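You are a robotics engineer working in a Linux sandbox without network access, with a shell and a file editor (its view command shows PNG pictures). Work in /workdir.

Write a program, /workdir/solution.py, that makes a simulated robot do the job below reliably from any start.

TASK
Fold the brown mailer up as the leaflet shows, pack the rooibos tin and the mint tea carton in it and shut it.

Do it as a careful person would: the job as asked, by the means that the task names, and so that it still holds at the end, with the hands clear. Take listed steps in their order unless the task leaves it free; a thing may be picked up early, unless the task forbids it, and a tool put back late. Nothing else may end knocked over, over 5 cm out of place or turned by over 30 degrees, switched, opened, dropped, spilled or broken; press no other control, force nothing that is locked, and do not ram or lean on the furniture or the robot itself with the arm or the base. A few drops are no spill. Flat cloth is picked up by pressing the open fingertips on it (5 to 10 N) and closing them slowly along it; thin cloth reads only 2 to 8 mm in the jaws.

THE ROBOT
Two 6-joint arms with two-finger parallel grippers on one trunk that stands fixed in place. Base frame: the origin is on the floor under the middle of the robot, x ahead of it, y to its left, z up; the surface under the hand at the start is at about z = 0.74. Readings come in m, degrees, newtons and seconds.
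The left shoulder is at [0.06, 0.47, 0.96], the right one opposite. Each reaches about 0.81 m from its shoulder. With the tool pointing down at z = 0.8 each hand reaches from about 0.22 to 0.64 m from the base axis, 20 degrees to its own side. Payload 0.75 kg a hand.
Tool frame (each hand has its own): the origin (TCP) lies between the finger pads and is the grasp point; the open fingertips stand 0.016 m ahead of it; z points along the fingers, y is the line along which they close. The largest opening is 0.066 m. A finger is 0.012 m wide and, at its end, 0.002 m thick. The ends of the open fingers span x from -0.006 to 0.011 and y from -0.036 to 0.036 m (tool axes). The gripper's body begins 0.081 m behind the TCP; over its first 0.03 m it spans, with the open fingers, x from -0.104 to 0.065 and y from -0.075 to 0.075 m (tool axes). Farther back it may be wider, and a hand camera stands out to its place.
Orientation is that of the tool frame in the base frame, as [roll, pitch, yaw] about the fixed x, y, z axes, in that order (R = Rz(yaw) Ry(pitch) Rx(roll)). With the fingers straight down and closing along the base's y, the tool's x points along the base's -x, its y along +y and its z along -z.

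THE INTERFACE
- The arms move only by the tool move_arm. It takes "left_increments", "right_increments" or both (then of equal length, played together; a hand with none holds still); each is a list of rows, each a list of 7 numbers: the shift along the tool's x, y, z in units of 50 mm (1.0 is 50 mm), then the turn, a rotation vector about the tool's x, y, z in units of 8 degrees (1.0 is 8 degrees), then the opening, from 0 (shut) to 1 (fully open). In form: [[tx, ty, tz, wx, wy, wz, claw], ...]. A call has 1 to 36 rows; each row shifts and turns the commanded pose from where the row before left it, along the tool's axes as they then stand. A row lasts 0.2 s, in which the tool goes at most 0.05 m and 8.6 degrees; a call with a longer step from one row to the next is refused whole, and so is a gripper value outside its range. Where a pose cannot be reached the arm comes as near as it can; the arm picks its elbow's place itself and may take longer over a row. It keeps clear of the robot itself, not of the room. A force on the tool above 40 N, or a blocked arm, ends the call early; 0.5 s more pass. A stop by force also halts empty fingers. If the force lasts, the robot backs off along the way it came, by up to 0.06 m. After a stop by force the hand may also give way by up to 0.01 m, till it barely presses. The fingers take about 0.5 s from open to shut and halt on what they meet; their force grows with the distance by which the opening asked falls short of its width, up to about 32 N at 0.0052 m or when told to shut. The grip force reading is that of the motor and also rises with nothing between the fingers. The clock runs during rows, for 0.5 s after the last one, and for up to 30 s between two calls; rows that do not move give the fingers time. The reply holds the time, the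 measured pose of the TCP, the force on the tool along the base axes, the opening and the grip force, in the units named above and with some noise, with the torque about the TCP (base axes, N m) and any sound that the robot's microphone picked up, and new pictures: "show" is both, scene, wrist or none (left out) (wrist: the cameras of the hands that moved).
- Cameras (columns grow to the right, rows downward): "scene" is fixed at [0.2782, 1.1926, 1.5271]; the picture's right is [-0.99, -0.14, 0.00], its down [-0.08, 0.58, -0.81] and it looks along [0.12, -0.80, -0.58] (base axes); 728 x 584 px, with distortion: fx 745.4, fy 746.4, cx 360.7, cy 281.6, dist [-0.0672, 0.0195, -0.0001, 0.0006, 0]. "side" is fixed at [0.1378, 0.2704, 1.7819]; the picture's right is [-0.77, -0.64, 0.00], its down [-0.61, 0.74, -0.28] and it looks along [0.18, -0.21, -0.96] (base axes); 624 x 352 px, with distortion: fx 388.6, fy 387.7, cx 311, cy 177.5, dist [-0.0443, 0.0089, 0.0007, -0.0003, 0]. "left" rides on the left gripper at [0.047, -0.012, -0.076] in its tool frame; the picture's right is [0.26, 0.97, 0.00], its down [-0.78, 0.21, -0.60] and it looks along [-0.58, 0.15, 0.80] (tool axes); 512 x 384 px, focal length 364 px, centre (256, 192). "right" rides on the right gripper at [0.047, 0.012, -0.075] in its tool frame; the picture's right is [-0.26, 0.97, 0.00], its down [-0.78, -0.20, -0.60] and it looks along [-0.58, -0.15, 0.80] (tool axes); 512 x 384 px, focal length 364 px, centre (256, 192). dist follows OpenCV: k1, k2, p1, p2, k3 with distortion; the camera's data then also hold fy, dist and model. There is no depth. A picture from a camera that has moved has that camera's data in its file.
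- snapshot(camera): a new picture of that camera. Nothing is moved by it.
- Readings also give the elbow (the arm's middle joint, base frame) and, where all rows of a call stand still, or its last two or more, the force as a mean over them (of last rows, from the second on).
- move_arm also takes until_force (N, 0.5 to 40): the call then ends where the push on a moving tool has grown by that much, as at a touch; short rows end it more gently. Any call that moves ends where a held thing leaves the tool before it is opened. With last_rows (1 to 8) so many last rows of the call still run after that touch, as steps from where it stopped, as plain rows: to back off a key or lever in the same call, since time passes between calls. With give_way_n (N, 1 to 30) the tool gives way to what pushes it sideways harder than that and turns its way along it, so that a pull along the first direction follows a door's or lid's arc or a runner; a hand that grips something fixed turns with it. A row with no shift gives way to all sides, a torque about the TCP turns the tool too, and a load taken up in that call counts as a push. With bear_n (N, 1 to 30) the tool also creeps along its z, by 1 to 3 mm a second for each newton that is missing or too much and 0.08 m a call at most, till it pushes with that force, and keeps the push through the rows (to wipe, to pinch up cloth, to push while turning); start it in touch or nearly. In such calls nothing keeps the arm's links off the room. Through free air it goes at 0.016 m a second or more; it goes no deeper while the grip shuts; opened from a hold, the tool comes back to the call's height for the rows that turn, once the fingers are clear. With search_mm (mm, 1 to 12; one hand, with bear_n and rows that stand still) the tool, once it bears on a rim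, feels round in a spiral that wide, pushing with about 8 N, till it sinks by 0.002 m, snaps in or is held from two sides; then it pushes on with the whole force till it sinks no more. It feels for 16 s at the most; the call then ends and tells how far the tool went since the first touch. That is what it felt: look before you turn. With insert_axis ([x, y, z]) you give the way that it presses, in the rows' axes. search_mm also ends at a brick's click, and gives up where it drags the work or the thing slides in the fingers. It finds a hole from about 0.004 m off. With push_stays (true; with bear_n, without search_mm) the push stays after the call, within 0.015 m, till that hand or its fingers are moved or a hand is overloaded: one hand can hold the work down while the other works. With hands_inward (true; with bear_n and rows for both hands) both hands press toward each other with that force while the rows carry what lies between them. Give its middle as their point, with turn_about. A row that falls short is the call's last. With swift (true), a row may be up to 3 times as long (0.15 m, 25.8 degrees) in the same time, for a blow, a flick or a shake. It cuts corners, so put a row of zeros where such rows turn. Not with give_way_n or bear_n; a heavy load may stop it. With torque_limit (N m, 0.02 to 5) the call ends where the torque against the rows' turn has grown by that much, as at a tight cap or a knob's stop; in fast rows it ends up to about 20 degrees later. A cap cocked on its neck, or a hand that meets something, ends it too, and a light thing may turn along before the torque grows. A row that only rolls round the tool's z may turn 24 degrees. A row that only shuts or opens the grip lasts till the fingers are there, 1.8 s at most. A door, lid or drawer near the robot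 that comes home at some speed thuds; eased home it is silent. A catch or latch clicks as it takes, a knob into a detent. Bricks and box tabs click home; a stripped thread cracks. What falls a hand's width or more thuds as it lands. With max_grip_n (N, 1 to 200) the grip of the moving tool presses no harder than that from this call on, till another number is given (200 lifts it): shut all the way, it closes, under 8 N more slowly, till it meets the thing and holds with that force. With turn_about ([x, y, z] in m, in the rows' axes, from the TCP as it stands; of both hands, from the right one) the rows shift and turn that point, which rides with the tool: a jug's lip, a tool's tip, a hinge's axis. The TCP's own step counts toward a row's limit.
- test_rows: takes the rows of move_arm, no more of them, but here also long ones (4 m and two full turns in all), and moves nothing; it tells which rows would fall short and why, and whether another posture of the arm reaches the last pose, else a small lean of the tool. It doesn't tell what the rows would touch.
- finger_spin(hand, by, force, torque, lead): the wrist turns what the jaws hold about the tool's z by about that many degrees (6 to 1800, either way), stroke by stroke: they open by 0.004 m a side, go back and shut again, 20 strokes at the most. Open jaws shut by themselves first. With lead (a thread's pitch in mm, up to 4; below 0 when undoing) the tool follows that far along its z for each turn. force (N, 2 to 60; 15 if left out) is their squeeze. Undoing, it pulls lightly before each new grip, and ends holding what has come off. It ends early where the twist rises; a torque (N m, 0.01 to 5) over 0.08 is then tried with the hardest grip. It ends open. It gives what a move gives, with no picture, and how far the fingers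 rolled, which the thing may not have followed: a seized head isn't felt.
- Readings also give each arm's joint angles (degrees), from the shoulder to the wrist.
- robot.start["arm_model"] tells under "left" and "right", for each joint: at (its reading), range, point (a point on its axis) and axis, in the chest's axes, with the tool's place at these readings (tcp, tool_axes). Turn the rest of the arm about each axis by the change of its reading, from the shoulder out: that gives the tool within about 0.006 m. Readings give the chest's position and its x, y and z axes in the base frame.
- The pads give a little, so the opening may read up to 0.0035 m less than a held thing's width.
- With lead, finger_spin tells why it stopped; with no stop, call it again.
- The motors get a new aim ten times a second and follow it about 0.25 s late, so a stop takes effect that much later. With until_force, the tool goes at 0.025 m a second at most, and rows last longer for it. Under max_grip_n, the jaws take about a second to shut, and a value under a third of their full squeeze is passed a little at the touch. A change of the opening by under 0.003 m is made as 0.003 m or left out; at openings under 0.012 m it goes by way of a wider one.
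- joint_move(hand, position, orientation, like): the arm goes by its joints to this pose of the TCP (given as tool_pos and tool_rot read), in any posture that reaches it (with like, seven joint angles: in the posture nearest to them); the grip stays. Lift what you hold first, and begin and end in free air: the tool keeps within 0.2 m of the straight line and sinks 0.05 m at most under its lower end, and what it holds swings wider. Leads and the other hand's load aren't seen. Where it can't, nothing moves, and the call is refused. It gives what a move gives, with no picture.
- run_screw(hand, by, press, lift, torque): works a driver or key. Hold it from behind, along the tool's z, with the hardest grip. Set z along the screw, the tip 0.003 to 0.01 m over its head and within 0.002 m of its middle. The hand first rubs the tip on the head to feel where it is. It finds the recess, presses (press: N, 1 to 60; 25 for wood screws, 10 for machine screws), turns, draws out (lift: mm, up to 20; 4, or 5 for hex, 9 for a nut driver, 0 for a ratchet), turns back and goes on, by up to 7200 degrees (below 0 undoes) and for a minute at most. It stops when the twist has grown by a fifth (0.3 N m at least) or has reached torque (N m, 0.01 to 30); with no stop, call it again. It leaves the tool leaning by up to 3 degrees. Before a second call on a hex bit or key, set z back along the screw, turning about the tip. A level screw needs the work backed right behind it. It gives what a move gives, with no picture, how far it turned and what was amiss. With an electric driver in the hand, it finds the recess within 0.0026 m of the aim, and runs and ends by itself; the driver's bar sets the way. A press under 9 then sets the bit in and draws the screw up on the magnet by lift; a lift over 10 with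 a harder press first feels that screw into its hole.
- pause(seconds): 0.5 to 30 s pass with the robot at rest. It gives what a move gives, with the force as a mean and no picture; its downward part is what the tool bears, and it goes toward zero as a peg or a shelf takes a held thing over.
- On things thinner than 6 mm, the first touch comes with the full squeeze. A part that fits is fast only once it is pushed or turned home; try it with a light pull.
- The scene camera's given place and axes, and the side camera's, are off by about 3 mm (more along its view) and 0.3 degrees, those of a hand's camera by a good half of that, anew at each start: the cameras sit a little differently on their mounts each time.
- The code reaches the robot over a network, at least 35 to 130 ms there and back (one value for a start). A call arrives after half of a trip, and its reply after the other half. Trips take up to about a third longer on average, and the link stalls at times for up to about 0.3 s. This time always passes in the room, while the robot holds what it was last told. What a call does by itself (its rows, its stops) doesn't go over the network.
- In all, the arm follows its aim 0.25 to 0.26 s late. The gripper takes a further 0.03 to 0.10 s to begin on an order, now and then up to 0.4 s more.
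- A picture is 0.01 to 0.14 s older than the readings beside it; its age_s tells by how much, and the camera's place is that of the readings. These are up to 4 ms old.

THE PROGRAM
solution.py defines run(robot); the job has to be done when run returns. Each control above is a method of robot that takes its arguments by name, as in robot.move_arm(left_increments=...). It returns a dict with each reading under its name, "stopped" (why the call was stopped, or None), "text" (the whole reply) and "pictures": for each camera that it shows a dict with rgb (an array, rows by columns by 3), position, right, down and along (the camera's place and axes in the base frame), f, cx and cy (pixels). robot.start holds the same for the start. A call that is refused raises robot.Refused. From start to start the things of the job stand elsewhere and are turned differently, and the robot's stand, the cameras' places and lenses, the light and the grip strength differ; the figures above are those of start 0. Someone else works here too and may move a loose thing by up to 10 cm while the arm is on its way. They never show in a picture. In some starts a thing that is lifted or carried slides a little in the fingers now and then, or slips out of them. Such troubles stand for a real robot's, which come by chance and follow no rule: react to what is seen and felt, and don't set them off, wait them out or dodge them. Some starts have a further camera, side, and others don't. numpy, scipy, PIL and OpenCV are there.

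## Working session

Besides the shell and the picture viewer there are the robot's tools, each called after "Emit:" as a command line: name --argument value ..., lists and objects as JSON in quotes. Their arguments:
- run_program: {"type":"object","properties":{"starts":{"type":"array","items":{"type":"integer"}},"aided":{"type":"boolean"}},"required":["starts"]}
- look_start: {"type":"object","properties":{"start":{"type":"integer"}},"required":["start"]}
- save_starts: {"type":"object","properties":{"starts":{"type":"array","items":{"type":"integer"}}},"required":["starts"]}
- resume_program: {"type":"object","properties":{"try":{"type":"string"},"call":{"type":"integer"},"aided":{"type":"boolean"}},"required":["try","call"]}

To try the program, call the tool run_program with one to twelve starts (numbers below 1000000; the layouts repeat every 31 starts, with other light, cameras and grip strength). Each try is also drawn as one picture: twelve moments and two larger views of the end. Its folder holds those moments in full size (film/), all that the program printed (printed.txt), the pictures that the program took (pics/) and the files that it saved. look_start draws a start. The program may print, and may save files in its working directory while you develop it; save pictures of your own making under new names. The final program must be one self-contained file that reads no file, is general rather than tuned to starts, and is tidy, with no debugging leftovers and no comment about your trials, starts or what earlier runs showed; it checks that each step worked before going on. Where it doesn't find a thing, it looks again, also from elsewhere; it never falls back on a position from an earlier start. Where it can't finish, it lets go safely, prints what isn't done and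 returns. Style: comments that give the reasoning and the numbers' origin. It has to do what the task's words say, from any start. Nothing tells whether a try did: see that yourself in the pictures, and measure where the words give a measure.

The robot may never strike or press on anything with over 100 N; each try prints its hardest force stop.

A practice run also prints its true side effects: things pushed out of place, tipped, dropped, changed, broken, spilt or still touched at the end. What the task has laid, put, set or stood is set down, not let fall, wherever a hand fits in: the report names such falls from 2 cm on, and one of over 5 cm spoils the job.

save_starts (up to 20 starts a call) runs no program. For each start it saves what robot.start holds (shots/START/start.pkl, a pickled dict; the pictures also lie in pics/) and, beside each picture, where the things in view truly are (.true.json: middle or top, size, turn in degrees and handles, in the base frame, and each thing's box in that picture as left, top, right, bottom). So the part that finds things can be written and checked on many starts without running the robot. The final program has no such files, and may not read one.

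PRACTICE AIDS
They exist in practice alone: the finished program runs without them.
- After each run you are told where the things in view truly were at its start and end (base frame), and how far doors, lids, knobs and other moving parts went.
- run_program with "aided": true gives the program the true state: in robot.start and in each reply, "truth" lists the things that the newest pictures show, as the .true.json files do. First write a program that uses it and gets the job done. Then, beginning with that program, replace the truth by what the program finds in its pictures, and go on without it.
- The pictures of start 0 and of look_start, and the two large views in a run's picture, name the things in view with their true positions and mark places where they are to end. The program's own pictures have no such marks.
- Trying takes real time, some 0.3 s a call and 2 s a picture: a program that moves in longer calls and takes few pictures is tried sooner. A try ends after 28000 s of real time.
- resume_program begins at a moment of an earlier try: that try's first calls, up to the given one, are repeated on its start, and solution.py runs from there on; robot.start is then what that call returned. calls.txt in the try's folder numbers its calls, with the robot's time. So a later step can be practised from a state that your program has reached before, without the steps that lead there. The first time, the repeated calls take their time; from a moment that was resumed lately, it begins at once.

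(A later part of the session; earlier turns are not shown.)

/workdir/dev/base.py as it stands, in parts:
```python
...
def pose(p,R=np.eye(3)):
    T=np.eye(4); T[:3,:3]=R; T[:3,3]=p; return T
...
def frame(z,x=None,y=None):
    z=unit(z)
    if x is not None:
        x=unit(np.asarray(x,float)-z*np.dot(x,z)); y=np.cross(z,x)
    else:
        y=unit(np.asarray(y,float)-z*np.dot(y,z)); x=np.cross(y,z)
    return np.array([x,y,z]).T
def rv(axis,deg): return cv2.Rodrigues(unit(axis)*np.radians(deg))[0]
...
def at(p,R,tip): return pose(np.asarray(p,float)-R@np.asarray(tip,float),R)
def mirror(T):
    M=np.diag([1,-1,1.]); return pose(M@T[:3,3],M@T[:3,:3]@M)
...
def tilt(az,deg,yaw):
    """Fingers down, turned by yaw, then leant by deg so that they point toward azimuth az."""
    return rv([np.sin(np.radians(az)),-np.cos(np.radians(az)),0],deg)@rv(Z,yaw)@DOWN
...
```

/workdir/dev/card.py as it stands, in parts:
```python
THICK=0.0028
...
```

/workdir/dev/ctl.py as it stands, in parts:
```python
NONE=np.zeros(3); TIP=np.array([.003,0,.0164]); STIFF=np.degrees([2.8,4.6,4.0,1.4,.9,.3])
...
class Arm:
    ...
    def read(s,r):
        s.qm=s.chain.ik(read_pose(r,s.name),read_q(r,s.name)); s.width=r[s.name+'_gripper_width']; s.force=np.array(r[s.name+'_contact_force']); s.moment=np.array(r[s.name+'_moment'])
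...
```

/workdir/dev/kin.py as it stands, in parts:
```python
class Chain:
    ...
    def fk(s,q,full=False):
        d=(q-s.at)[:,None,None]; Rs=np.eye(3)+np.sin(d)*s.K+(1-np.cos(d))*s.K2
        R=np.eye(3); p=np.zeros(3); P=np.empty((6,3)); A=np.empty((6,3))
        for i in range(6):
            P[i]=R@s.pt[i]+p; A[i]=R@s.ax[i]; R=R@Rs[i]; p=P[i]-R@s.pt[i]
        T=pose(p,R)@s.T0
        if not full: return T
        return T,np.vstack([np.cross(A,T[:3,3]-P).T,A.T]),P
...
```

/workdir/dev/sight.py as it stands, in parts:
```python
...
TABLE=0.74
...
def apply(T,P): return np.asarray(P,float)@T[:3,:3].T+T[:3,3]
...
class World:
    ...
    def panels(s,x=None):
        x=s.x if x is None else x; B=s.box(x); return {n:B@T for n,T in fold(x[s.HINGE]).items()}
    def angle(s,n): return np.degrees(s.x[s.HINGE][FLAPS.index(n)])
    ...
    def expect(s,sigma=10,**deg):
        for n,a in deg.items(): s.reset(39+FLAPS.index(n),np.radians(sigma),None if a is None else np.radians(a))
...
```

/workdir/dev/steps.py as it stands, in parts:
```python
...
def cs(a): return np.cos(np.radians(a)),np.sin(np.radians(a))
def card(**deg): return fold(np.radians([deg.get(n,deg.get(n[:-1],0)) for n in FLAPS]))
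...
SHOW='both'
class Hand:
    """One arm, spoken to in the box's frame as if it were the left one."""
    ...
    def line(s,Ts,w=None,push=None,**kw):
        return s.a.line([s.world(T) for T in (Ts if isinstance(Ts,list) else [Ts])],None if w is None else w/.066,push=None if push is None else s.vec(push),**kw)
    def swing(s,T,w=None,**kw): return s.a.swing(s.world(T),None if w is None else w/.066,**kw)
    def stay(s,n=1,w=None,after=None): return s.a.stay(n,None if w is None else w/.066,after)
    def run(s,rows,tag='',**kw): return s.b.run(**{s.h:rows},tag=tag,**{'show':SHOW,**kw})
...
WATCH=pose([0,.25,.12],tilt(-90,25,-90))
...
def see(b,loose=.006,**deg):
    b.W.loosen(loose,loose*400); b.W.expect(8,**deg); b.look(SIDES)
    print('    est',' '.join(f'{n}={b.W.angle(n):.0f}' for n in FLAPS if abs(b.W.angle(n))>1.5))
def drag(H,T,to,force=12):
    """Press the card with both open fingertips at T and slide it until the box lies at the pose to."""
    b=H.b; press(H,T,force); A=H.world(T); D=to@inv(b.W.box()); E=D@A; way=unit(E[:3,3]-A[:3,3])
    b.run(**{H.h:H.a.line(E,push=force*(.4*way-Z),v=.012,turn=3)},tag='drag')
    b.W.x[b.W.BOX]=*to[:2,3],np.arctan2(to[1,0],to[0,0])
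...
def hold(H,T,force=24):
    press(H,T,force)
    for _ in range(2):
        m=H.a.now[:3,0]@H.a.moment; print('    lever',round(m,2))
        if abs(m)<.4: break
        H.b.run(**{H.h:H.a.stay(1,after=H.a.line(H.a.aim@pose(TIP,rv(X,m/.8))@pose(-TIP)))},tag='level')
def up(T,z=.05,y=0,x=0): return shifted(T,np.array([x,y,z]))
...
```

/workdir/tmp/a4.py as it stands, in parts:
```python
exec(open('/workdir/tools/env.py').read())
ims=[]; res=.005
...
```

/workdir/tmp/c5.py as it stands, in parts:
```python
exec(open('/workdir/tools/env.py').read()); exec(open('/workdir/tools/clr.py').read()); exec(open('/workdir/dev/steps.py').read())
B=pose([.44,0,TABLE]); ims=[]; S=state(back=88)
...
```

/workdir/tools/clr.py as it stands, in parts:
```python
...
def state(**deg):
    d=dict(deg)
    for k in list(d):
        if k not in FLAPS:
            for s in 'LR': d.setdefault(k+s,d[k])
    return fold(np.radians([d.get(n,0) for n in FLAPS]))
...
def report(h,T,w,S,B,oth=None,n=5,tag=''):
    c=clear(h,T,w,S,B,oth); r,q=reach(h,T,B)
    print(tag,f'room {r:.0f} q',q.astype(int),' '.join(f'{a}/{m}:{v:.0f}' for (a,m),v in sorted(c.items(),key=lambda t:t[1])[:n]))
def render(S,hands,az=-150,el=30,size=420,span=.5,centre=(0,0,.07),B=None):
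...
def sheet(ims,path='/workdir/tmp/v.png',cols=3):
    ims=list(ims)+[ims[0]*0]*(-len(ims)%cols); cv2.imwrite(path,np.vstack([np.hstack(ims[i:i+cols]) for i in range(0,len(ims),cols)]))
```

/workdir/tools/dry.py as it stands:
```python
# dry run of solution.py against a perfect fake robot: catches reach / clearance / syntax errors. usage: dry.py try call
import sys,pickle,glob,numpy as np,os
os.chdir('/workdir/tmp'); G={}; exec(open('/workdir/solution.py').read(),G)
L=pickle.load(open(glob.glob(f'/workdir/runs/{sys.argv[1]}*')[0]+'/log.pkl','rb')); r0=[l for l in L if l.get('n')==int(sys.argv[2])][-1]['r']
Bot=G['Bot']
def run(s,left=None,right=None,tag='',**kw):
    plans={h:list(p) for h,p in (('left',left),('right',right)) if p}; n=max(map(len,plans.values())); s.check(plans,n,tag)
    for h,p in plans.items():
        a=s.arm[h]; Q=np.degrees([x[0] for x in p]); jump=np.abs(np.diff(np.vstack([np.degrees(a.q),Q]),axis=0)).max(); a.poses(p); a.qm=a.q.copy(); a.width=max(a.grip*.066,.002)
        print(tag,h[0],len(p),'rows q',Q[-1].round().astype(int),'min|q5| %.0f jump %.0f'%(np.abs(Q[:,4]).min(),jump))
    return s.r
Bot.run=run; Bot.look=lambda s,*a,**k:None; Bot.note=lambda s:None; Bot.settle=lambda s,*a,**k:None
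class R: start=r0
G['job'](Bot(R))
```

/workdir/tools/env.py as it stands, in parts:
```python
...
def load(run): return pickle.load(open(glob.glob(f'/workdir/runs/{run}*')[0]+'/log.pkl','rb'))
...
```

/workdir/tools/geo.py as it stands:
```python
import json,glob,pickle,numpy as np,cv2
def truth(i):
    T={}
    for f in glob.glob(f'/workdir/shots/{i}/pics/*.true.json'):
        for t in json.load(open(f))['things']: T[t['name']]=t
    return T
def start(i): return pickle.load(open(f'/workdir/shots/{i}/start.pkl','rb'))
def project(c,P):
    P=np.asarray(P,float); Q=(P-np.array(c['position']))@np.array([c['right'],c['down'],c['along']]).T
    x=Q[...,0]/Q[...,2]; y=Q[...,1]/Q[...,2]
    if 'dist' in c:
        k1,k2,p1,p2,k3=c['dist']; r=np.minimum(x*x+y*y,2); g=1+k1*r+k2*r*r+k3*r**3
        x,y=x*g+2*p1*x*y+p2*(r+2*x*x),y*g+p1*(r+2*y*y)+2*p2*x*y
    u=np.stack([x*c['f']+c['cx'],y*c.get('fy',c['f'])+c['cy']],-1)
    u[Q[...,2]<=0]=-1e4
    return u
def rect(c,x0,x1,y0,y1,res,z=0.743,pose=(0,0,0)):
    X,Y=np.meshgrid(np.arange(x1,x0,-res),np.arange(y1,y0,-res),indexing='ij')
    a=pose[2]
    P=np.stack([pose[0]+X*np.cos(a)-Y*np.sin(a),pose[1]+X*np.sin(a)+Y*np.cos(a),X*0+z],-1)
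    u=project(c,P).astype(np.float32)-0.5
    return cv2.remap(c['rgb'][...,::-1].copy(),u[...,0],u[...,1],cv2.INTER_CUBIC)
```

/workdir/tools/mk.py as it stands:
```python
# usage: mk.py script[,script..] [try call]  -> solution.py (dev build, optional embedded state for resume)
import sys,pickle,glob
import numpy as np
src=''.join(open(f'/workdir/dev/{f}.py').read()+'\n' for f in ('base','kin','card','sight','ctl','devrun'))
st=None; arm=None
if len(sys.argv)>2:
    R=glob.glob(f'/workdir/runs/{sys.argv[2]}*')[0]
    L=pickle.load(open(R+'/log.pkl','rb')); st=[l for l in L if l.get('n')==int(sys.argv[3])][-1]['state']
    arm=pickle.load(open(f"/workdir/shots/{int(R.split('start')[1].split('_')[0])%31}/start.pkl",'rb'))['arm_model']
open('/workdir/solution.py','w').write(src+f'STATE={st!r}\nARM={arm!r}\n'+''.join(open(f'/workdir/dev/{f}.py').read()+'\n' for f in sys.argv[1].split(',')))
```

```bash
cd /workdir; ls runs | tail -3; ls runs/064_start18 runs/064_start18/film | head -40; ls tmp/*.png | head -30; python3 - <<'E'
import pickle
L=pickle.load(open('runs/064_start18/log.pkl','rb'))
r=L[-1]['r']
for t in r['truth']: print(t)
E
```

```text
062_start18
063_start18
064_start18
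runs/064_start18:
calls.txt
film
film.png
log.pkl
out.txt
pics
printed.txt
solution.py

runs/064_start18/film:
00_105s.png
01_246s.png
02_348s.png
03_376s.png
04_390s.png
05_416s.png
06_441s.png
07_451s.png
08_463s.png
09_469s.png
10_480s.png
11_487s.png
tmp/a.png
tmp/b.png
tmp/m.png
tmp/mosaic.png
tmp/v.png
{'name': 'brown mailer', 'centre': [0.412, -0.002, 0.741], 'size': [0.196, 0.113, 0.003], 'yaw': -93.0, 'tilt': 0, 'foot_top_z': [0.74, 0.743]}
{'name': 'rooibos tin', 'centre': [0.378, 0.31, 0.749], 'size': [0.08, 0.05, 0.018], 'yaw': -57.0, 'tilt': 0, 'foot_top_z': [0.74, 0.758]}
{'name': 'mint tea carton', 'centre': [0.396, -0.294, 0.749], 'size': [0.086, 0.046, 0.018], 'yaw': 32.0, 'tilt': 0, 'foot_top_z': [0.74, 0.758]}
{'name': 'brown mailer right lid wing', 'centre': [0.467, -0.115, 0.86], 'handles': [[0.466, -0.138, 0.871]], 'moves': 'turns', 'axis': [-0.04, 0.0, -1.0], 'pivot': [0.468, -0.092, 0.858], 'now': -0.0, 'shut_open': [90.0, 0.0]}
{'name': 'brown mailer left lid wing', 'centre': [0.477, 0.105, 0.86], 'handles': [[0.477, 0.128, 0.871]], 'moves': 'turns', 'axis': [0.04, 0.0, 1.0], 'pivot': [0.476, 0.082, 0.858], 'now': 2.5, 'shut_open': [90.0, 0.0]}
{'name': 'brown mailer right wall top', 'centre': [0.408, -0.097, 0.804], 'moves': 'turns', 'axis': [-1.0, 0.05, 0.0], 'pivot': [0.407, -0.101, 0.804], 'now': 91.4, 'shut_open': [90.0, 0.0]}
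{'name': 'brown mailer left wall top', 'centre': [0.417, 0.093, 0.805], 'moves': 'turns', 'axis': [1.0, -0.05, 0.0], 'pivot': [0.417, 0.097, 0.805], 'now': 87.4, 'shut_open': [90.0, 0.0]}
{'name': 'brown mailer right outer wall', 'centre': [0.407, -0.1, 0.773], 'moves': 'turns', 'axis': [-1.0, 0.05, 0.0], 'pivot': [0.407, -0.1, 0.741], 'now': 89.6, 'shut_open': [90.0, 0.0]}
{'name': 'brown mailer left outer wall', 'centre': [0.417, 0.096, 0.773], 'moves': 'turns', 'axis': [1.0, -0.05, 0.0], 'pivot': [0.417, 0.096, 0.741], 'now': 89.6, 'shut_open': [90.0, 0.0]}
{'name': 'brown mailer right inner wall', 'centre': [0.408, -0.093, 0.773], 'handles': [[0.408, -0.093, 0.75]], 'moves': 'turns', 'axis': [-1.0, 0.05, 0.0], 'pivot': [0.408, -0.094, 0.804], 'now': 87.9, 'shut_open': [90.0, 0.0]}
{'name': 'brown mailer right back ear', 'centre': [0.44, -0.099, 0.772], 'handles': [[0.42, -0.098, 0.768]], 'moves': 'turns', 'axis': [-0.02, 0.0, -1.0], 'pivot': [0.465, -0.1, 0.774], 'now': 89.6, 'shut_open': [90.0, 0.0]}
{'name': 'brown mailer right front ear', 'centre': [0.376, -0.095, 0.772], 'handles': [[0.395, -0.096, 0.768]], 'moves': 'turns', 'axis': [-0.02, 0.0, 1.0], 'pivot': [0.351, -0.094, 0.774], 'now': 89.6, 'shut_open': [90.0, 0.0]}
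{'name': 'brown mailer left inner wall', 'centre': [0.417, 0.089, 0.774], 'handles': [[0.417, 0.089, 0.751]], 'moves': 'turns', 'axis': [1.0, -0.05, 0.0], 'pivot': [0.417, 0.09, 0.805], 'now': 91.9, 'shut_open': [90.0, 0.0]}
{'name': 'brown mailer left front ear', 'centre': [0.385, 0.094, 0.772], 'handles': [[0.405, 0.093, 0.768]], 'moves': 'turns', 'axis': [0.02, 0.0, -1.0], 'pivot': [0.36, 0.096, 0.774], 'now': 90.0, 'shut_open': [90.0, 0.0]}
{'name': 'brown mailer left back ear', 'centre': [0.449, 0.091, 0.772], 'handles': [[0.43, 0.092, 0.768]], 'moves': 'turns', 'axis': [0.02, 0.0, 1.0], 'pivot': [0.474, 0.09, 0.774], 'now': 89.9, 'shut_open': [90.0, 0.0]}
{'name': 'brown mailer lid', 'centre': [0.472, -0.005, 0.859], 'moves': 'turns', 'axis': [-0.05, -1.0, 0.0], 'pivot': [0.47, -0.005, 0.804], 'now': -1.4, 'shut_open': [90.0, 0.0]}
```

```bash
cd /workdir; python3 - <<'E'
import json,glob
for t in json.load(open('shots/18/pics/'+[f for f in __import__('os').listdir('shots/18/pics') if 'scene.true' in f][0]))['things']:
    if 'brown' not in t['name'] or any(k in t['name'] for k in ('lid','tuck','flap','front wall','back wall')): print(t)
E
python3 tools/pics.py 162:s,162:l,162:r 3 0.9 064
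```

```text
{'name': 'rooibos tin', 'centre': [0.378, 0.31, 0.749], 'size': [0.08, 0.05, 0.018], 'yaw': -57.0, 'tilt': 0, 'foot_top_z': [0.74, 0.758], 'box': [351, 157, 395, 192]}
{'name': 'mint tea carton', 'centre': [0.396, -0.294, 0.749], 'size': [0.086, 0.046, 0.018], 'yaw': 32.0, 'tilt': 0, 'foot_top_z': [0.74, 0.758], 'box': [391, 431, 480, 510]}
{'name': 'brown mailer right lid wing', 'centre': [0.483, -0.11, 0.741], 'handles': [[0.496, -0.132, 0.741]], 'moves': 'turns', 'axis': [-1.0, -0.04, 0.0], 'pivot': [0.48, -0.087, 0.741], 'now': 0.0, 'shut_open': [90.0, 0.0], 'box': [439, 331, 514, 366]}
{'name': 'brown mailer back wall', 'centre': [0.392, -0.003, 0.741], 'moves': 'turns', 'axis': [0.04, -1.0, 0.0], 'pivot': [0.361, -0.004, 0.741], 'now': -0.0, 'shut_open': [90.0, 0.0], 'box': [374, 252, 439, 346]}
{'name': 'brown mailer lid', 'centre': [0.479, 0.0, 0.741], 'moves': 'turns', 'axis': [0.04, -1.0, 0.0], 'pivot': [0.424, -0.002, 0.741], 'now': -0.0, 'shut_open': [90.0, 0.0], 'box': [416, 250, 520, 338]}
```

View /workdir/tmp/v.png

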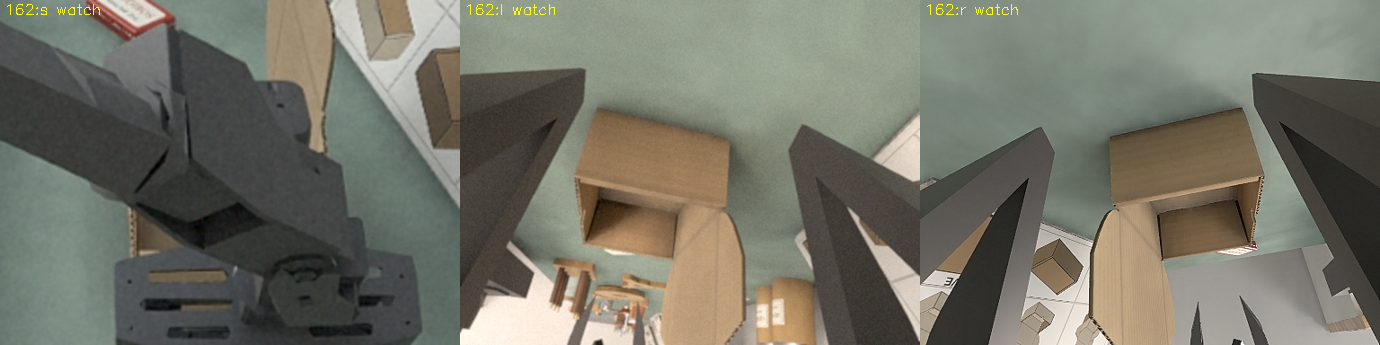

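```bash
cd /workdir
cat > dev/shut.py <<'E'
GRASP=at([0,0,.005],tilt(0,12,180),TIP)
def flat(x,y,yaw,z=TABLE): return pose([x,y,z],rv(Z,yaw))
def take(H,P,width):
    a=H.a; b=H.b; T=P@GRASP
    b.run(**{H.h:a.stay(1,after=a.line(up(T,.04),after=a.swing(up(T,.12),1)))},tag='above',show=SHOW)
    b.run(**{H.h:a.line(T,v=.012)},tag='down'); b.run(**{H.h:a.stay(7,0)},tag='grip',max_grip_n=15)
    b.run(**{H.h:a.line([up(T,.01),up(T,.095)])},tag='raise',show=SHOW)
def pack(H,width):
    T=up(GRASP,.003,.032,.002)
    H.run(H.stay(1,after=H.swing(up(T,.092,0,-.012))),'carry')
    H.run(H.line(T,push=-3*Z,v=.004,after=H.line([up(T,.06,0,-.003),up(T,.012)],v=.012)),'lower')
    H.run(H.stay(4,width+.007,after=H.line(H.aim,push=NONE)),'open',max_grip_n=200)
    H.run(H.line([up(T,.03),up(T,.09,0,-.012)]),'out')
ON_GOODS=at([-.018,0,.021],tilt(0,6,180),TIP)
def tuck_grip(t,a=0,y=.056,s=.032):
    M=card(back=90,lid=a,tuck=t)['tuck']
    return at(apply(M,[.2292+s,y,0]),frame(-Y,x=-M[:3,0]),TIP)
def crease_tuck(H):
    a=H.b.W.angle('back')-90+H.b.W.angle('lid')
    H.run(H.line(tuck_grip(0,a),v=.015,after=H.swing(up(tuck_grip(0,a,.125),.01),.05)),'straddle')
    H.run(H.stay(4,0),'grasp')
    for A in ((8,16,24,32,40),(48,56,64,72,80),(88,96,104,110)):
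        H.run(H.line([tuck_grip(t,a) for t in A]),f't{A[-1]}')
    H.run(H.stay(10),'wait')
    H.run(H.stay(3,.03,after=H.line([tuck_grip(t,a) for t in (100,90,80,70,62)])),'back')
    H.run(H.line([tuck_grip(62,a,.16)]),'out')
WING=np.array([(75,-26),(43,-24),(44,0),(42,19),(33,31),(18,39),(2,41),(-16,38)])
def wing_pose(dy,n,w=50,a=0): return at(np.array([56.5-48*cs(90-a)[0]-n+w/2,87+dy,113])/1e3,tilt(-90,78,-90),TIP)
def fold_wing(H):
    a=H.b.W.angle('back')-90+H.b.W.angle('lid'); P=lambda dy,n,w=50:wing_pose(dy,n,w,a); dy,n=WING[-1]
    H.run(H.line(P(*WING[1]),v=.015,after=H.swing(up(P(*WING[0]),.01),.05)),'behind')
    H.run(H.line([P(*p) for p in WING[2:5]],v=.006),'sweep')
    H.run(H.line([P(*p) for p in WING[5:]],v=.006),'sweep')
    rows=None
    for t in np.linspace(1,0,8)[1:]: rows=H.line(P(dy,n*t,50*t),.05*t,after=rows)
    H.run(H.stay(15,after=rows),'pinch')
    H.run(H.line([P(10,36,60),up(P(75,36,60),.01)],v=.015,after=H.line(P(dy,36,60),.06,v=.002)),'out')
BACKSTOP=at([.0635,.02,.04],tilt(-120,66,-120),TIP)
def tuck_push(a,t,s=.032,gap=0):
    M=card(back=90,lid=a,tuck=t)['tuck']; R=tilt(0,np.clip(a+t-80,-10,42),0); n=-M[:3,2]
    return at(apply(M,[.2292+s,0,-THICK/2-gap])+n*.0048*abs(n@R[:,0]),R,TIP)
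def tuck_force(a,t,s=.032,rest=62):
    """The force at the fingertips that holds the lid at a and the tuck at t."""
    M=card(back=90,lid=a,tuck=t)['tuck']; c,sn=cs(t)
    N=.37*np.radians(min(t-rest+14,.5*t))/s; f=(.39*np.radians(max(.5*a,min(a+7,20)))-N*(s+.1097*c))/(.1097*sn)
    return N*M[:3,2]+f*M[:3,0]
CLOSE=np.array([(0,62),(8,68),(16,78),(26,90),(36,101),(46,109),(54,112),(62,112),(68,110),(73,107)])
E
cat > tmp/c6.py <<'E'
exec(open('/workdir/tools/env.py').read()); exec(open('/workdir/tools/clr.py').read()); exec(open('/workdir/dev/steps.py').read()); exec(open('/workdir/dev/shut.py').read())
B=pose([.41,0,TABLE]); ims=[]; tray=dict(front=90,back=90,fear=90,bear=90,outer=90,top=90,inner=90)
S=state(**tray); T=up(GRASP,.003,.032,.002)
for t in (T,up(T,.03),up(T,.06,0,-.003),up(T,.092,0,-.012)): report('left',t,.057,S,B,tag='pack')
ims.append(render(S,[(T,.057)],az=-90,el=10))
G=mirror(ON_GOODS); report('right',G,.066,S,B,tag='goods')
for t in (0,50,110):
    S=state(**tray,tuck=t); report('left',tuck_grip(t),.003,S,B,(G,.066),tag=f'tuck{t}',n=7)
report('right',G,.066,S,B,tag='goods')
ims.append(render(S,[(tuck_grip(110),.003),(G,.066)],az=-40,el=20,centre=(0,0,.12)))
for p,wg in zip(WING,(0,0,0,30,50,75,95,120)):
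    S=state(**tray,tuck=62,wingL=wg); report('left',wing_pose(*p),.05,S,B,(G,.066),tag=f'wing{p}')
ims.append(render(S,[(wing_pose(*p),.05),(G,.066)],az=-40,el=20,centre=(0,0,.12)))
K=mirror(BACKSTOP); S=state(**tray,tuck=62,wing=98); report('right',K,0,S,B,tag='backstop',n=7)
for a,t in CLOSE:
    S=state(**tray,tuck=t,lid=a,wing=98); report('left',tuck_push(a,t),.066,S,B,(K,0),tag=f'{a} {t} {tuck_force(a,t).round(1)} tip {(apply(S["tuck"],[.286,0,0])*1e3).round()}',n=4)
    if a in (0,36,68): ims.append(render(S,[(tuck_push(a,t),.066),(K,0)],az=90,el=10,centre=(0,0,.15)))
sheet(ims)
E
python3 tmp/c6.py
```

```text
pack room 19 q [  55   51   68  -12   55 -118] f-/topL:1 f-/innerL:1 f+/base:4 f-/base:4 f-/fearL:5
pack room 22 q [  55   48   68  -12   58 -119] f-/innerL:13 cam/lid:13 f-/topL:13 f-/outerL:19 f-/fearL:19
pack room 25 q [  55   45   67  -11   62 -120] cam/lid:16 cam/tuck:17 f-/innerL:25 f-/topL:26 cam/wingL:29
pack room 29 q [  56   41   68  -11   65 -120] cam/tuck:25 cam/wingL:35 cam/lid:35 f-/topL:43 f-/innerL:43
goods room 15 q [  57   55   55   -6   66 -121] f+/front:11 f-/front:11 f+/base:18 f-/base:18 f+/table:21
tuck0 room 31 q [  26   39   95  109   71 -137] f+/tuck:0 f-/tuck:0 cam/wingL:2 f+/lid:17 f-/lid:17 f+/wingL:22 f-/wingL:22
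tuck50 room 7 q [ 28  37 101 111  72 168] f+/tuck:0 f-/tuck:0 cam/wingL:2 f+/lid:17 f-/lid:17 f-/wingL:22 f+/wingL:23
tuck110 room 28 q [ 28  42 102 113  74 103] f-/wingL:-3 rail/wingL:-0 f-/tuck:0 f+/tuck:0 cam/wingL:2 f-/lid:11 f+/other:17
goods room 15 q [  57   55   55   -6   66 -121] f+/front:11 f-/front:11 rail/tuck:11 motor/tuck:13 cam/tuck:16
wing[ 75 -26] room 22 q [  12   48   89   90   73 -135] f-/wingL:29 f-/back:69 cam/table:73 f-/lid:76 f-/outerL:77
wing[ 43 -24] room 22 q [  16   48   87   93   70 -134] f-/wingL:12 f-/lid:45 f-/back:47 f-/topL:54 f-/outerL:54
wing[44  0] room 25 q [  17   45   94   95   70 -139] f-/wingL:-1 f-/lid:42 f-/back:44 f+/wingL:49 f-/topL:54
wing[42 19] room 27 q [  18   43   99   96   70 -142] f-/wingL:0 f-/lid:44 f+/wingL:46 f-/back:47 f+/lid:50
wing[33 31] room 28 q [  19   42  101   98   69 -143] f-/wingL:1 f+/wingL:35 f+/lid:36 f-/other:42 f-/lid:43
wing[18 39] room 28 q [  21   42  102  100   68 -144] f-/wingL:4 f+/lid:19 f+/wingL:19 f-/other:27 f-/lid:41
wing[ 2 41] room 28 q [  24   42  101  102   66 -143] f-/wingL:3 f+/lid:8 f+/wingL:10 f-/other:15 f-/lid:40
wing[-16  38] room 26 q [  26   44   98  103   65 -142] f-/wingL:3 f+/lid:11 f-/other:12 f+/wingL:13 f+/tuck:34
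backstop room -5 q [  29   75   37   67   82 -111] f+/back:2 f+/lid:2 f-/back:5 rail/lid:7 f+/wingR:8 rail/wingR:9 f+/bearR:11
0 62 [ 0.4  0.  -3.4] tip [  6.   0. 201.] room -99 q [ 48  74 -11   8 124  52] f+/tuck:0 f-/tuck:0 f+/lid:27 f-/lid:27
8 68 [ 0.9  0.  -4.4] tip [-14.   0. 187.] room -99 q [ 51  74 -11   3 120  53] f+/tuck:0 f-/tuck:0 f+/lid:26 f-/lid:26
16 78 [ 2.2  0.  -5.9] tip [-30.   0. 166.] room 25 q [ 58  45  46 -12  81  59] f+/tuck:0 f-/tuck:0 f+/lid:26 f-/lid:26
26 90 [ 4.8  0.  -7.1] tip [-43.   0. 138.] room 33 q [ 67  37  72 -38  61  82] f+/tuck:0 f-/tuck:0 f+/lid:26 f-/lid:26
36 101 [ 7.3  0.  -7.1] tip [-47.   0. 112.] room 32 q [ 69  38  77 -47  58  93] f+/tuck:0 f-/tuck:0 f+/lid:24 f-/lid:24
46 109 [ 9.2  0.  -6.4] tip [-46.   0.  89.] room 31 q [ 70  39  79 -49  57  96] f+/tuck:0 f-/tuck:0 f+/lid:20 f-/lid:20
54 112 [10.3  0.  -5.5] tip [-46.   0.  74.] room 30 q [ 71  40  80 -50  56  99] f+/tuck:0 f-/tuck:0 f+/lid:17 f-/lid:17
62 112 [10.9  0.  -4.2] tip [-46.   0.  59.] room 29 q [ 71  41  81 -51  55 101] f+/tuck:0 f-/tuck:0 f+/lid:14 f-/lid:14
68 110 [11.   0.  -3.2] tip [-47.   0.  49.] room 28 q [ 72  42  81 -52  54 102] f+/tuck:0 f-/tuck:0 f+/front:7 f-/front:7
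73 107 [10.8  0.  -2.4] tip [-48.   0.  40.] room 27 q [ 72  43  82 -52  53 104] f+/front:-3 f-/front:-3 f+/tuck:0 f-/tuck:0
```

View /workdir/tmp/v.png

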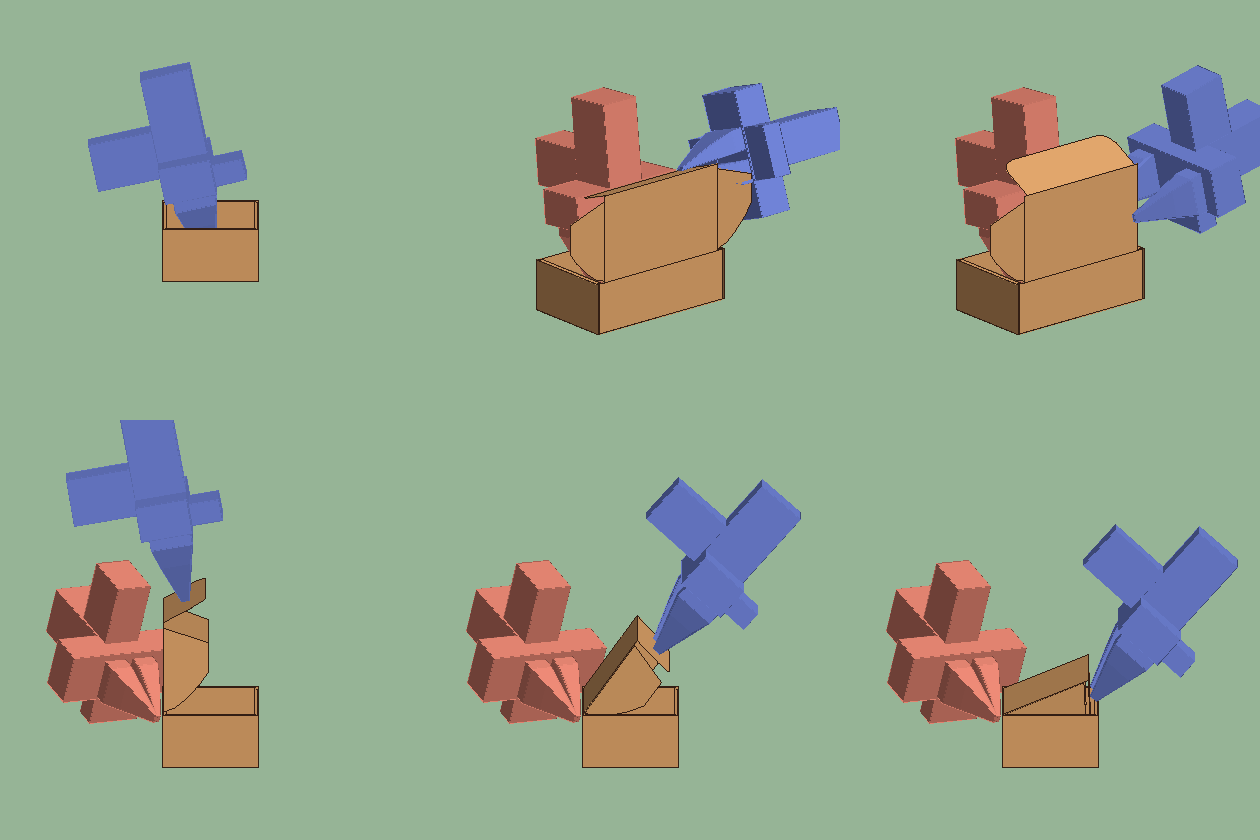

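```bash
cd /workdir; python3 - <<'E'
import re
s=open('dev/shut.py').read()
s=s.replace("""def tuck_grip(t,a=0,y=.056,s=.032):
    M=card(back=90,lid=a,tuck=t)['tuck']
    return at(apply(M,[.2292+s,y,0]),frame(-Y,x=-M[:3,0]),TIP)""","""def tuck_grip(t,a=0,out=0):
    M=card(back=90,lid=a,tuck=t)['tuck']; R=frame(-Y-.2*M[:3,0],x=M[:3,0])
    return at(apply(M,[.2292+.032,.058,0])-out*R[:,2],R,TIP)""")
s=s.replace("up(tuck_grip(0,a,.125),.01)","tuck_grip(0,a,.075)").replace("tuck_grip(62,a,.16)","tuck_grip(62,a,.1)")
s=s.replace("R=tilt(0,np.clip(a+t-80,-10,42),0)","R=tilt(0,np.interp(a+t,[80,160],[18,44]),180)")
open('dev/shut.py','w').write(s)
E
cat > tmp/c7.py <<'E'
exec(open('/workdir/tools/env.py').read()); exec(open('/workdir/tools/clr.py').read()); exec(open('/workdir/dev/steps.py').read()); exec(open('/workdir/dev/shut.py').read())
B=pose([.41,0,TABLE]); ims=[]; tray=dict(front=90,back=90,fear=90,bear=90,outer=90,top=90,inner=90)
G=mirror(ON_GOODS)
for t in (0,50,110):
    S=state(**tray,tuck=t); report('left',tuck_grip(t),.003,S,B,(G,.066),tag=f'tuck{t}',n=6)
S=state(**tray,tuck=62,wing=98)
for bx in (.41,.38):
  for az,ln,y,z in ((-115,66,.025,.04),(-115,75,.025,.045),(-110,70,.03,.045),(-112,60,.035,.045)):
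    report('right',mirror(at([.0635,y,z],tilt(az,ln,az),TIP)),0,S,pose([bx,0,TABLE]),tag=f'back {bx} {az} {ln}',n=4)
for a,t in CLOSE[[0,1,3,5,8,9]]:
    S=state(**tray,tuck=t,lid=a,wing=98); report('left',tuck_push(a,t),.066,S,B,tag=f'{a} {t}',n=6)
E
python3 tmp/c7.py
```

```text
tuck0 room 35 q [26 35 94 98 63 52] f+/tuck:0 f-/tuck:0 f+/lid:21 f-/lid:21 f+/wingL:23 f-/wingL:23
tuck50 room 39 q [ 30  31 107 116  60 -14] f-/tuck:0 f+/tuck:0 f-/lid:21 f+/lid:21 f-/wingL:24 f+/wingL:25
tuck110 room 29 q [ 30  41 109 128  74 -86] f+/tuck:0 f-/tuck:0 f+/wingL:4 rail/wingL:7 f+/lid:14 f-/other:15
back 0.41 -115 66 room 2 q [  28   68   50   70   76 -116] f+/lid:-0 f+/wingR:0 f+/back:0 f+/outerR:5
back 0.41 -115 75 room -2 q [  27   72   48   78   81 -119] f+/back:2 f+/lid:2 f+/wingR:5 f-/back:5
back 0.41 -110 70 room 5 q [  27   65   60   77   73 -122] f+/wingR:-12 f+/outerR:-10 f+/lid:-4 f+/back:-1
back 0.41 -112 60 room 8 q [  29   62   59   66   70 -115] f+/wingR:-12 f+/lid:-6 f+/back:-1 f+/outerR:1
back 0.38 -115 66 room 7 q [  30   63   63   73   73 -122] f+/lid:-0 f+/wingR:0 f+/back:0 f+/outerR:5
back 0.38 -115 75 room 4 q [  29   66   61   80   78 -126] f+/back:2 f+/lid:2 f+/wingR:5 f-/back:5
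back 0.38 -110 70 room 10 q [  29   60   71   80   70 -127] f+/wingR:-12 f+/outerR:-10 f+/lid:-4 f+/back:-1
back 0.38 -112 60 room 13 q [  30   57   70   69   67 -120] f+/wingR:-12 f+/lid:-6 f+/back:-1 f+/outerR:1
0 62 room 21 q [  57   49   37  -15   85 -123] f+/tuck:0 f-/tuck:0 f-/lid:29 f+/lid:29 f-/wingL:56 f+/wingR:56
8 68 room 25 q [  58   45   46  -15   80 -120] f+/tuck:0 f-/tuck:0 f-/lid:28 f+/lid:28 f-/wingL:55 f+/wingR:55
26 90 room 32 q [  65   38   69  -30   64 -104] f+/tuck:0 f-/tuck:0 f-/lid:26 f+/lid:26 f-/wingL:49 f+/wingR:49
46 109 room 31 q [ 71  39  80 -50  57 -82] f+/tuck:0 f-/tuck:0 f-/lid:22 f+/lid:22 dummy/stand:30 f+/wingR:45
68 110 room 27 q [ 73  43  82 -55  54 -74] f-/tuck:0 f+/tuck:0 dummy/stand:2 f+/front:7 f-/front:7 f-/lid:16
73 107 room 26 q [ 73  44  83 -55  54 -73] dummy/stand:-4 f-/front:-3 f+/front:-3 f-/tuck:0 f+/tuck:0 f+/lid:15
```

```bash
cd /workdir; python3 - <<'E'
s=open('dev/shut.py').read()
s=s.replace("[18,44]","[18,35]").replace("at([.0635,.02,.04],tilt(-120,66,-120),TIP)","at([.0635,.035,.04],tilt(-116,68,-116),TIP)")
s=s.replace("[.2292+s,0,-THICK/2-gap]","[.2292+s,-.012,-THICK/2-gap]")
s+='''
def onto_goods(H): H.run(H.line([up(ON_GOODS,.03)],after=H.swing(up(ON_GOODS,.085,0,-.012),.066)),'come'); hold(H,ON_GOODS,16)
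def off_goods(H): H.run(H.swing(WATCH,after=H.line([H.aim,up(H.aim,.05,0,-.008),up(H.aim,.085,0,-.04),up(H.aim,.09,.12,-.07)],push=NONE)),'leave')
'''
open('dev/shut.py','w').write(s)
E
cat > dev/e30.py <<'E'
def job(b):
    L,R=Hand(b,'left'),Hand(b,'right'); b.W.expect(.5,topR=90,topL=90,innerL=90,innerR=90,outerL=90,outerR=90,front=90,back=90,fearL=90,fearR=90,bearL=90,bearR=90)
    T=at([-.005,0,.003],tilt(0,8,180),TIP); R.run(R.line(up(T,.03),after=R.swing(up(T,.1,0,-.01),after=R.swing(up(T,.12,.15,-.06)))),'come'); drag(R,T,pose([.39,0,TABLE]),15)
    off_goods(R); see(b,lid=0)
    take(L,flat(.378,.31,-57),.05); pack(L,.05); off_goods(L)
    take(R,flat(.396,-.294,32),.046); pack(R,.046); see(b,.003)
    onto_goods(R); crease_tuck(L); see(b,.002,tuck=62,lid=None); fold_wing(L)
    L.run(L.swing(WATCH,.066),'watch'); off_goods(R); see(b,.003,wingL=98,tuck=None,lid=None)
E
python3 tools/mk.py steps,shut,e30 064 162 && python3 tools/dry.py 064 162 | cut -c1-110
```

```text
come r 26 rows q [  55   55   54   -5   68 -116] min|q5| 45 jump 10
press r 7 rows q [  55   58   54   -5   64 -116] min|q5| 64 jump 1
drag r 2 rows q [  57   55   59   -5   62 -116] min|q5| 62 jump 3
leave r 30 rows q [ 21  14 117  36  45 -89] min|q5| 45 jump 9
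    est front=90 back=90 fearL=90 bearL=90 wingL=4 outerL=90 topL=90 innerL=90 fearR=90 bearR=90 outerR=90 top
above l 38 rows q [ 22  15 128  15  28 131] min|q5| 28 jump 7
down l 4 rows q [ 22  22 129  20  21 126] min|q5| 21 jump 2
grip l 7 rows q [ 22  22 129  20  21 126] min|q5| 21 jump 0
raise l 5 rows q [ 22   6 126  12  39 135] min|q5| 23 jump 4
carry l 48 rows q [  58   39   72  -11   64 -119] min|q5| 39 jump 6
lower l 11 rows q [  56   49   72  -12   53 -118] min|q5| 53 jump 1
open l 5 rows q [  56   49   72  -12   53 -118] min|q5| 53 jump 0
out l 5 rows q [  58   39   72  -11   63 -119] min|q5| 55 jump 2
leave l 28 rows q [ 22  14 117  35  45 -93] min|q5| 45 jump 8Traceback (most recent call last):
  File "/workdir/tools/dry.py", line 14, in <module>
    G['job'](Bot(R))
    ~~~~~~~~^^^^^^^^
  File "<string>", line 741, in job
  File "<string>", line 689, in take
  File "<string>", line 370, in swing
Failed: right hand cannot reach [ 0.391 -0.297  0.88 ] [ 26.   6. 120.   4.  42. 176.]
```

```bash
cd /workdir; sed -i 's/flat(.396,-.294,32)/flat(.396,-.294,-148)/' dev/e30.py; python3 tools/mk.py steps,shut,e30 064 162 && python3 tools/dry.py 064 162 | cut -c1-110 | tail -n +15
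```

```text
above r 19 rows q [ 27  29 101   1  62  -1] min|q5| 46 jump 7
down r 4 rows q [ 27  35 101   1  56  -1] min|q5| 56 jump 1
grip r 7 rows q [ 27  35 101   1  56  -1] min|q5| 56 jump 0
raise r 5 rows q [27 23 99  1 70 -2] min|q5| 57 jump 3
carry r 25 rows q [  57   39   72   -9   64 -115] min|q5| 64 jump 5
lower r 11 rows q [  56   49   72  -10   53 -114] min|q5| 53 jump 1
open r 5 rows q [  56   49   72  -10   53 -114] min|q5| 53 jump 0
out r 5 rows q [  57   39   72   -9   64 -115] min|q5| 55 jump 2
    est front=90 back=90 fearL=90 bearL=90 wingL=4 outerL=90 topL=90 innerL=90 fearR=90 bearR=90 outerR=90 top
come r 6 rows q [  58   50   60   -3   67 -117] min|q5| 67 jump 5
press r 8 rows q [  58   53   60   -3   64 -117] min|q5| 64 jump 1
    lever -0.01
straddle l 35 rows q [ 27  32  99 100  62  47] min|q5| 45 jump 5
grasp l 4 rows q [ 27  32  99 100  62  47] min|q5| 62 jump 0
t40 l 10 rows q [ 30  29 110 115  59  -5] min|q5| 59 jump 5
t80 l 10 rows q [ 32  33 115 128  67 -57] min|q5| 60 jump 5
t110 l 7 rows q [ 31  39 113 131  75 -91] min|q5| 68 jump 6
wait l 10 rows q [ 31  39 113 131  75 -91] min|q5| 75 jump 0
back l 13 rows q [ 31  30 114 124  62 -34] min|q5| 62 jump 6
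out l 4 rows q [ 18  22 127 113  71 -36] min|q5| 65 jump 4
    est front=90 back=90 tuck=62 fearL=90 bearL=90 wingL=4 outerL=90 topL=90 innerL=90 fearR=90 bearR=90 outer
behind l 23 rows q [  16   46   93   95   70 -140] min|q5| 70 jump 6
sweep l 12 rows q [  19   40  106  101   69 -148] min|q5| 69 jump 1
   CLOSE sweep: hands 7
sweep l 10 rows q [  26   42  103  106   65 -147] min|q5| 65 jump 1
pinch l 22 rows q [  25   43  100  104   65 -145] min|q5| 65 jump 0
out l 10 rows q [  14   37  110   96   72 -148] min|q5| 65 jump 2
watch l 12 rows q [ 22  14 117  35  45 -93] min|q5| 45 jump 6
leave r 30 rows q [ 21  14 117  36  45 -89] min|q5| 45 jump 9
    est front=90 back=90 tuck=62 fearL=90 bearL=90 wingL=98 outerL=90 topL=90 innerL=90 fearR=90 bearR=90 oute
```

```bash
cd /workdir; python3 - <<'E'
s=open('dev/shut.py').read()
s=s.replace("H.run(H.stay(1,after=H.swing(up(T,.092,0,-.012))),'carry')","H.run(H.stay(1,after=H.line([up(T,.092,.1,-.035),up(T,.092,0,-.012)],after=H.swing(up(T,.095,.23,-.04)))),'carry')")
s=s.replace("tuck_grip(62,a,.1)","tuck_grip(62,a,.125)").replace("H.swing(up(P(*WING[0]),.01),.05)","H.swing(up(P(*WING[0]),.01,.015),.05)")
open('dev/shut.py','w').write(s)
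s=open('dev/e30.py').read()
s=s.replace("R.run(R.line(up(T,.03),after=R.swing(up(T,.1,0,-.01),after=R.swing(up(T,.12,.15,-.06)))),'come')","R.run(R.line([up(T,.1,0,-.03),up(T,.06,0,-.01),up(T,.03)],after=R.swing(up(T,.11,.15,-.06))),'come')")
open('dev/e30.py','w').write(s)
s=open('tools/dry.py').read()
s=s.replace("        print(tag,h[0],len(p),'rows q',Q[-1].round().astype(int),'min|q5| %.0f jump %.0f'%(np.abs(Q[:,4]).min(),jump))","""        S=s.W.panels(); best=(9,'')
        for q,g,_ in p:
            P=G['apply'](a.chain.fk(q+a.off),G['hand_points'](g*.066,G['sign'](h)))
            for n,M in S.items():
                u=G['apply'](G['inv'](M),P); N,c=G['SIDES_OF'][n]; d=np.hypot(np.maximum((u[:,:2]@N.T-c).max(1),0),u[:,2]); best=min(best,(d.min(),n+('*' if d.argmin()<128 else '')))
        print(tag,h[0],len(p),'q',*Q[-1].round().astype(int),'|q5| %.0f jump %.0f'%(np.abs(Q[:,4]).min(),jump),best[1],round(best[0]*1e3))""")
open('tools/dry.py','w').write(s)
E
python3 tools/mk.py steps,shut,e30 064 162 && python3 tools/dry.py 064 162 | grep -E '^(come|leave|carry|straddle|behind|watch|above)' | cut -c1-110
```

```text
come r 27 q 55 55 54 -5 68 -116 |q5| 45 jump 9 lid* 18
leave r 30 q 21 14 117 36 45 -89 |q5| 45 jump 9 base 0
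above l 38 q 22 15 128 15 28 131 |q5| 28 jump 7 wingL 86
carry l 58 q 58 39 72 -11 64 -119 |q5| 39 jump 7 tuck* 26
leave l 28 q 22 14 117 35 45 -93 |q5| 45 jump 8 tuck* 26
above r 19 q 27 29 101 1 62 -1 |q5| 46 jump 7 wingR* 65
carry r 36 q 57 39 72 -9 64 -115 |q5| 41 jump 7 tuck* 26
come r 6 q 58 50 60 -3 67 -117 |q5| 67 jump 5 front 19
straddle l 35 q 27 32 99 100 62 47 |q5| 45 jump 5 tuck 25
behind l 24 q 16 46 93 95 70 -140 |q5| 70 jump 6 wingL 12
watch l 12 q 22 14 117 35 45 -93 |q5| 45 jump 6 wingL 18
leave r 30 q 21 14 117 36 45 -89 |q5| 45 jump 9 tuck* 1
```

Emit:
resume_program --try "064_start18" --call 162 --aided true

```text
start 18: the program ran to its end; ended at 627 s after 41 calls; force stops 0; side effects: none; picture: runs/065_start18/film.png
truly, at the start (base frame, m): brown mailer middle [0.304, -0.007, 0.741], turned -88.0 degrees; rooibos tin middle [0.378, 0.31, 0.749], turned -57.0 degrees; brown mailer inside top [0.308, -0.006, 0.743], turned -88.0 degrees; mint tea carton middle [0.396, -0.294, 0.749], turned 32.0 degrees; brown mailer right back ear middle [0.396, -0.123, 0.741], turned to 0.0 degrees (shut 90.0, open 0.0); brown mailer right wall top middle [0.311, -0.171, 0.741], turned to 0.0 degrees (shut 90.0, open 0.0); brown mailer right inner wall middle [0.312, -0.206, 0.741], turned to 0.0 degrees (shut 90.0, open 0.0); brown mailer right outer wall middle [0.31, -0.137, 0.741], turned to -0.0 degrees (shut 90.0, open 0.0); brown mailer right lid wing middle [0.483, -0.11, 0.741], turned to 0.0 degrees (shut 90.0, open 0.0); brown mailer right front ear middle [0.223, -0.13, 0.741], turned to -0.0 degrees (shut 90.0, open 0.0); brown mailer left inner wall middle [0.296, 0.192, 0.741], turned to 0.0 degrees (shut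 90.0, open 0.0); brown mailer back wall middle [0.392, -0.003, 0.741], turned to -0.0 degrees (shut 90.0, open 0.0); brown mailer left wall top middle [0.298, 0.158, 0.741], turned to 0.0 degrees (shut 90.0, open 0.0); brown mailer left back ear middle [0.386, 0.117, 0.741], turned to 0.0 degrees (shut 90.0, open 0.0); brown mailer left outer wall middle [0.299, 0.123, 0.741], turned to -0.0 degrees (shut 90.0, open 0.0); brown mailer lid middle [0.479, 0.0, 0.741], turned to -0.0 degrees (shut 90.0, open 0.0)
truly, at the end (base frame, m): brown mailer middle [0.389, 0.002, 0.741], turned -90.0 degrees; rooibos tin middle [0.395, 0.031, 0.752], turned 0.0 degrees; mint tea carton middle [0.391, -0.037, 0.752], turned -179.0 degrees; brown mailer right lid wing middle [0.446, -0.108, 0.86], turned to -0.0 degrees (shut 90.0, open 0.0); brown mailer left wall top middle [0.389, 0.098, 0.805], turned to 87.4 degrees (shut 90.0, open 0.0); brown mailer right wall top middle [0.389, -0.093, 0.804], turned to 91.0 degrees (shut 90.0, open 0.0); brown mailer left lid wing middle [0.422, 0.086, 0.86], turned to 98.1 degrees (shut 90.0, open 0.0); brown mailer left outer wall middle [0.389, 0.101, 0.773], turned to 89.6 degrees (shut 90.0, open 0.0); brown mailer right outer wall middle [0.389, -0.096, 0.773], turned to 89.6 degrees (shut 90.0, open 0.0); brown mailer left inner wall middle [0.389, 0.094, 0.774], turned to 91.9 degrees (shut 90.0, open 0.0); brown mailer left back ear middle [0.42, 0.098, 0.772], turned to 89.5 degrees (shut 90.0, open 0.0); brown mailer left front ear middle [0.357, 0.097, 0.772], turned to 89.9 degrees (shut 90.0, open 0.0); brown mailer right front ear middle [0.358, -0.093, 0.772], turned to 89.6 degrees (shut 90.0, open 0.0); brown mailer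 right inner wall middle [0.389, -0.089, 0.773], turned to 88.3 degrees (shut 90.0, open 0.0); brown mailer right back ear middle [0.421, -0.093, 0.772], turned to 89.5 degrees (shut 90.0, open 0.0); brown mailer lid middle [0.446, 0.003, 0.859], turned to 0.4 degrees (shut 90.0, open 0.0)
truly, parts that move: brown mailer right back ear turns from 90 (shut) to 0 (open) degrees: 0 at the start, -17.6 to 172 on the way, 89.5 at the end; brown mailer right wall top turns from 90 (shut) to 0 (open) degrees: 0 at the start, -0.3 to 98 on the way, 91 at the end; brown mailer right inner wall turns from 90 (shut) to 0 (open) degrees: 0 at the start, -0.2 to 108.9 on the way, 88.3 at the end; brown mailer right outer wall turns from 90 (shut) to 0 (open) degrees: -0 at the start, -0 to 90.8 on the way, 89.6 at the end; brown mailer right lid wing turns from 90 (shut) to 0 (open) degrees: 0 at the start, 0 to 0.2 on the way, -0 at the end; brown mailer right front ear turns from 90 (shut) to 0 (open) degrees: -0 at the start, -27.3 to 172 on the way, 89.6 at the end; brown mailer left inner wall turns from 90 (shut) to 0 (open) degrees: 0 at the start, -0.1 to 109.1 on the way, 91.9 at the end; brown mailer back wall turns from 90 (shut) to 0 (open) degrees: -0 at the start, -0 to 91 on the way, 89.8 at the end
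```

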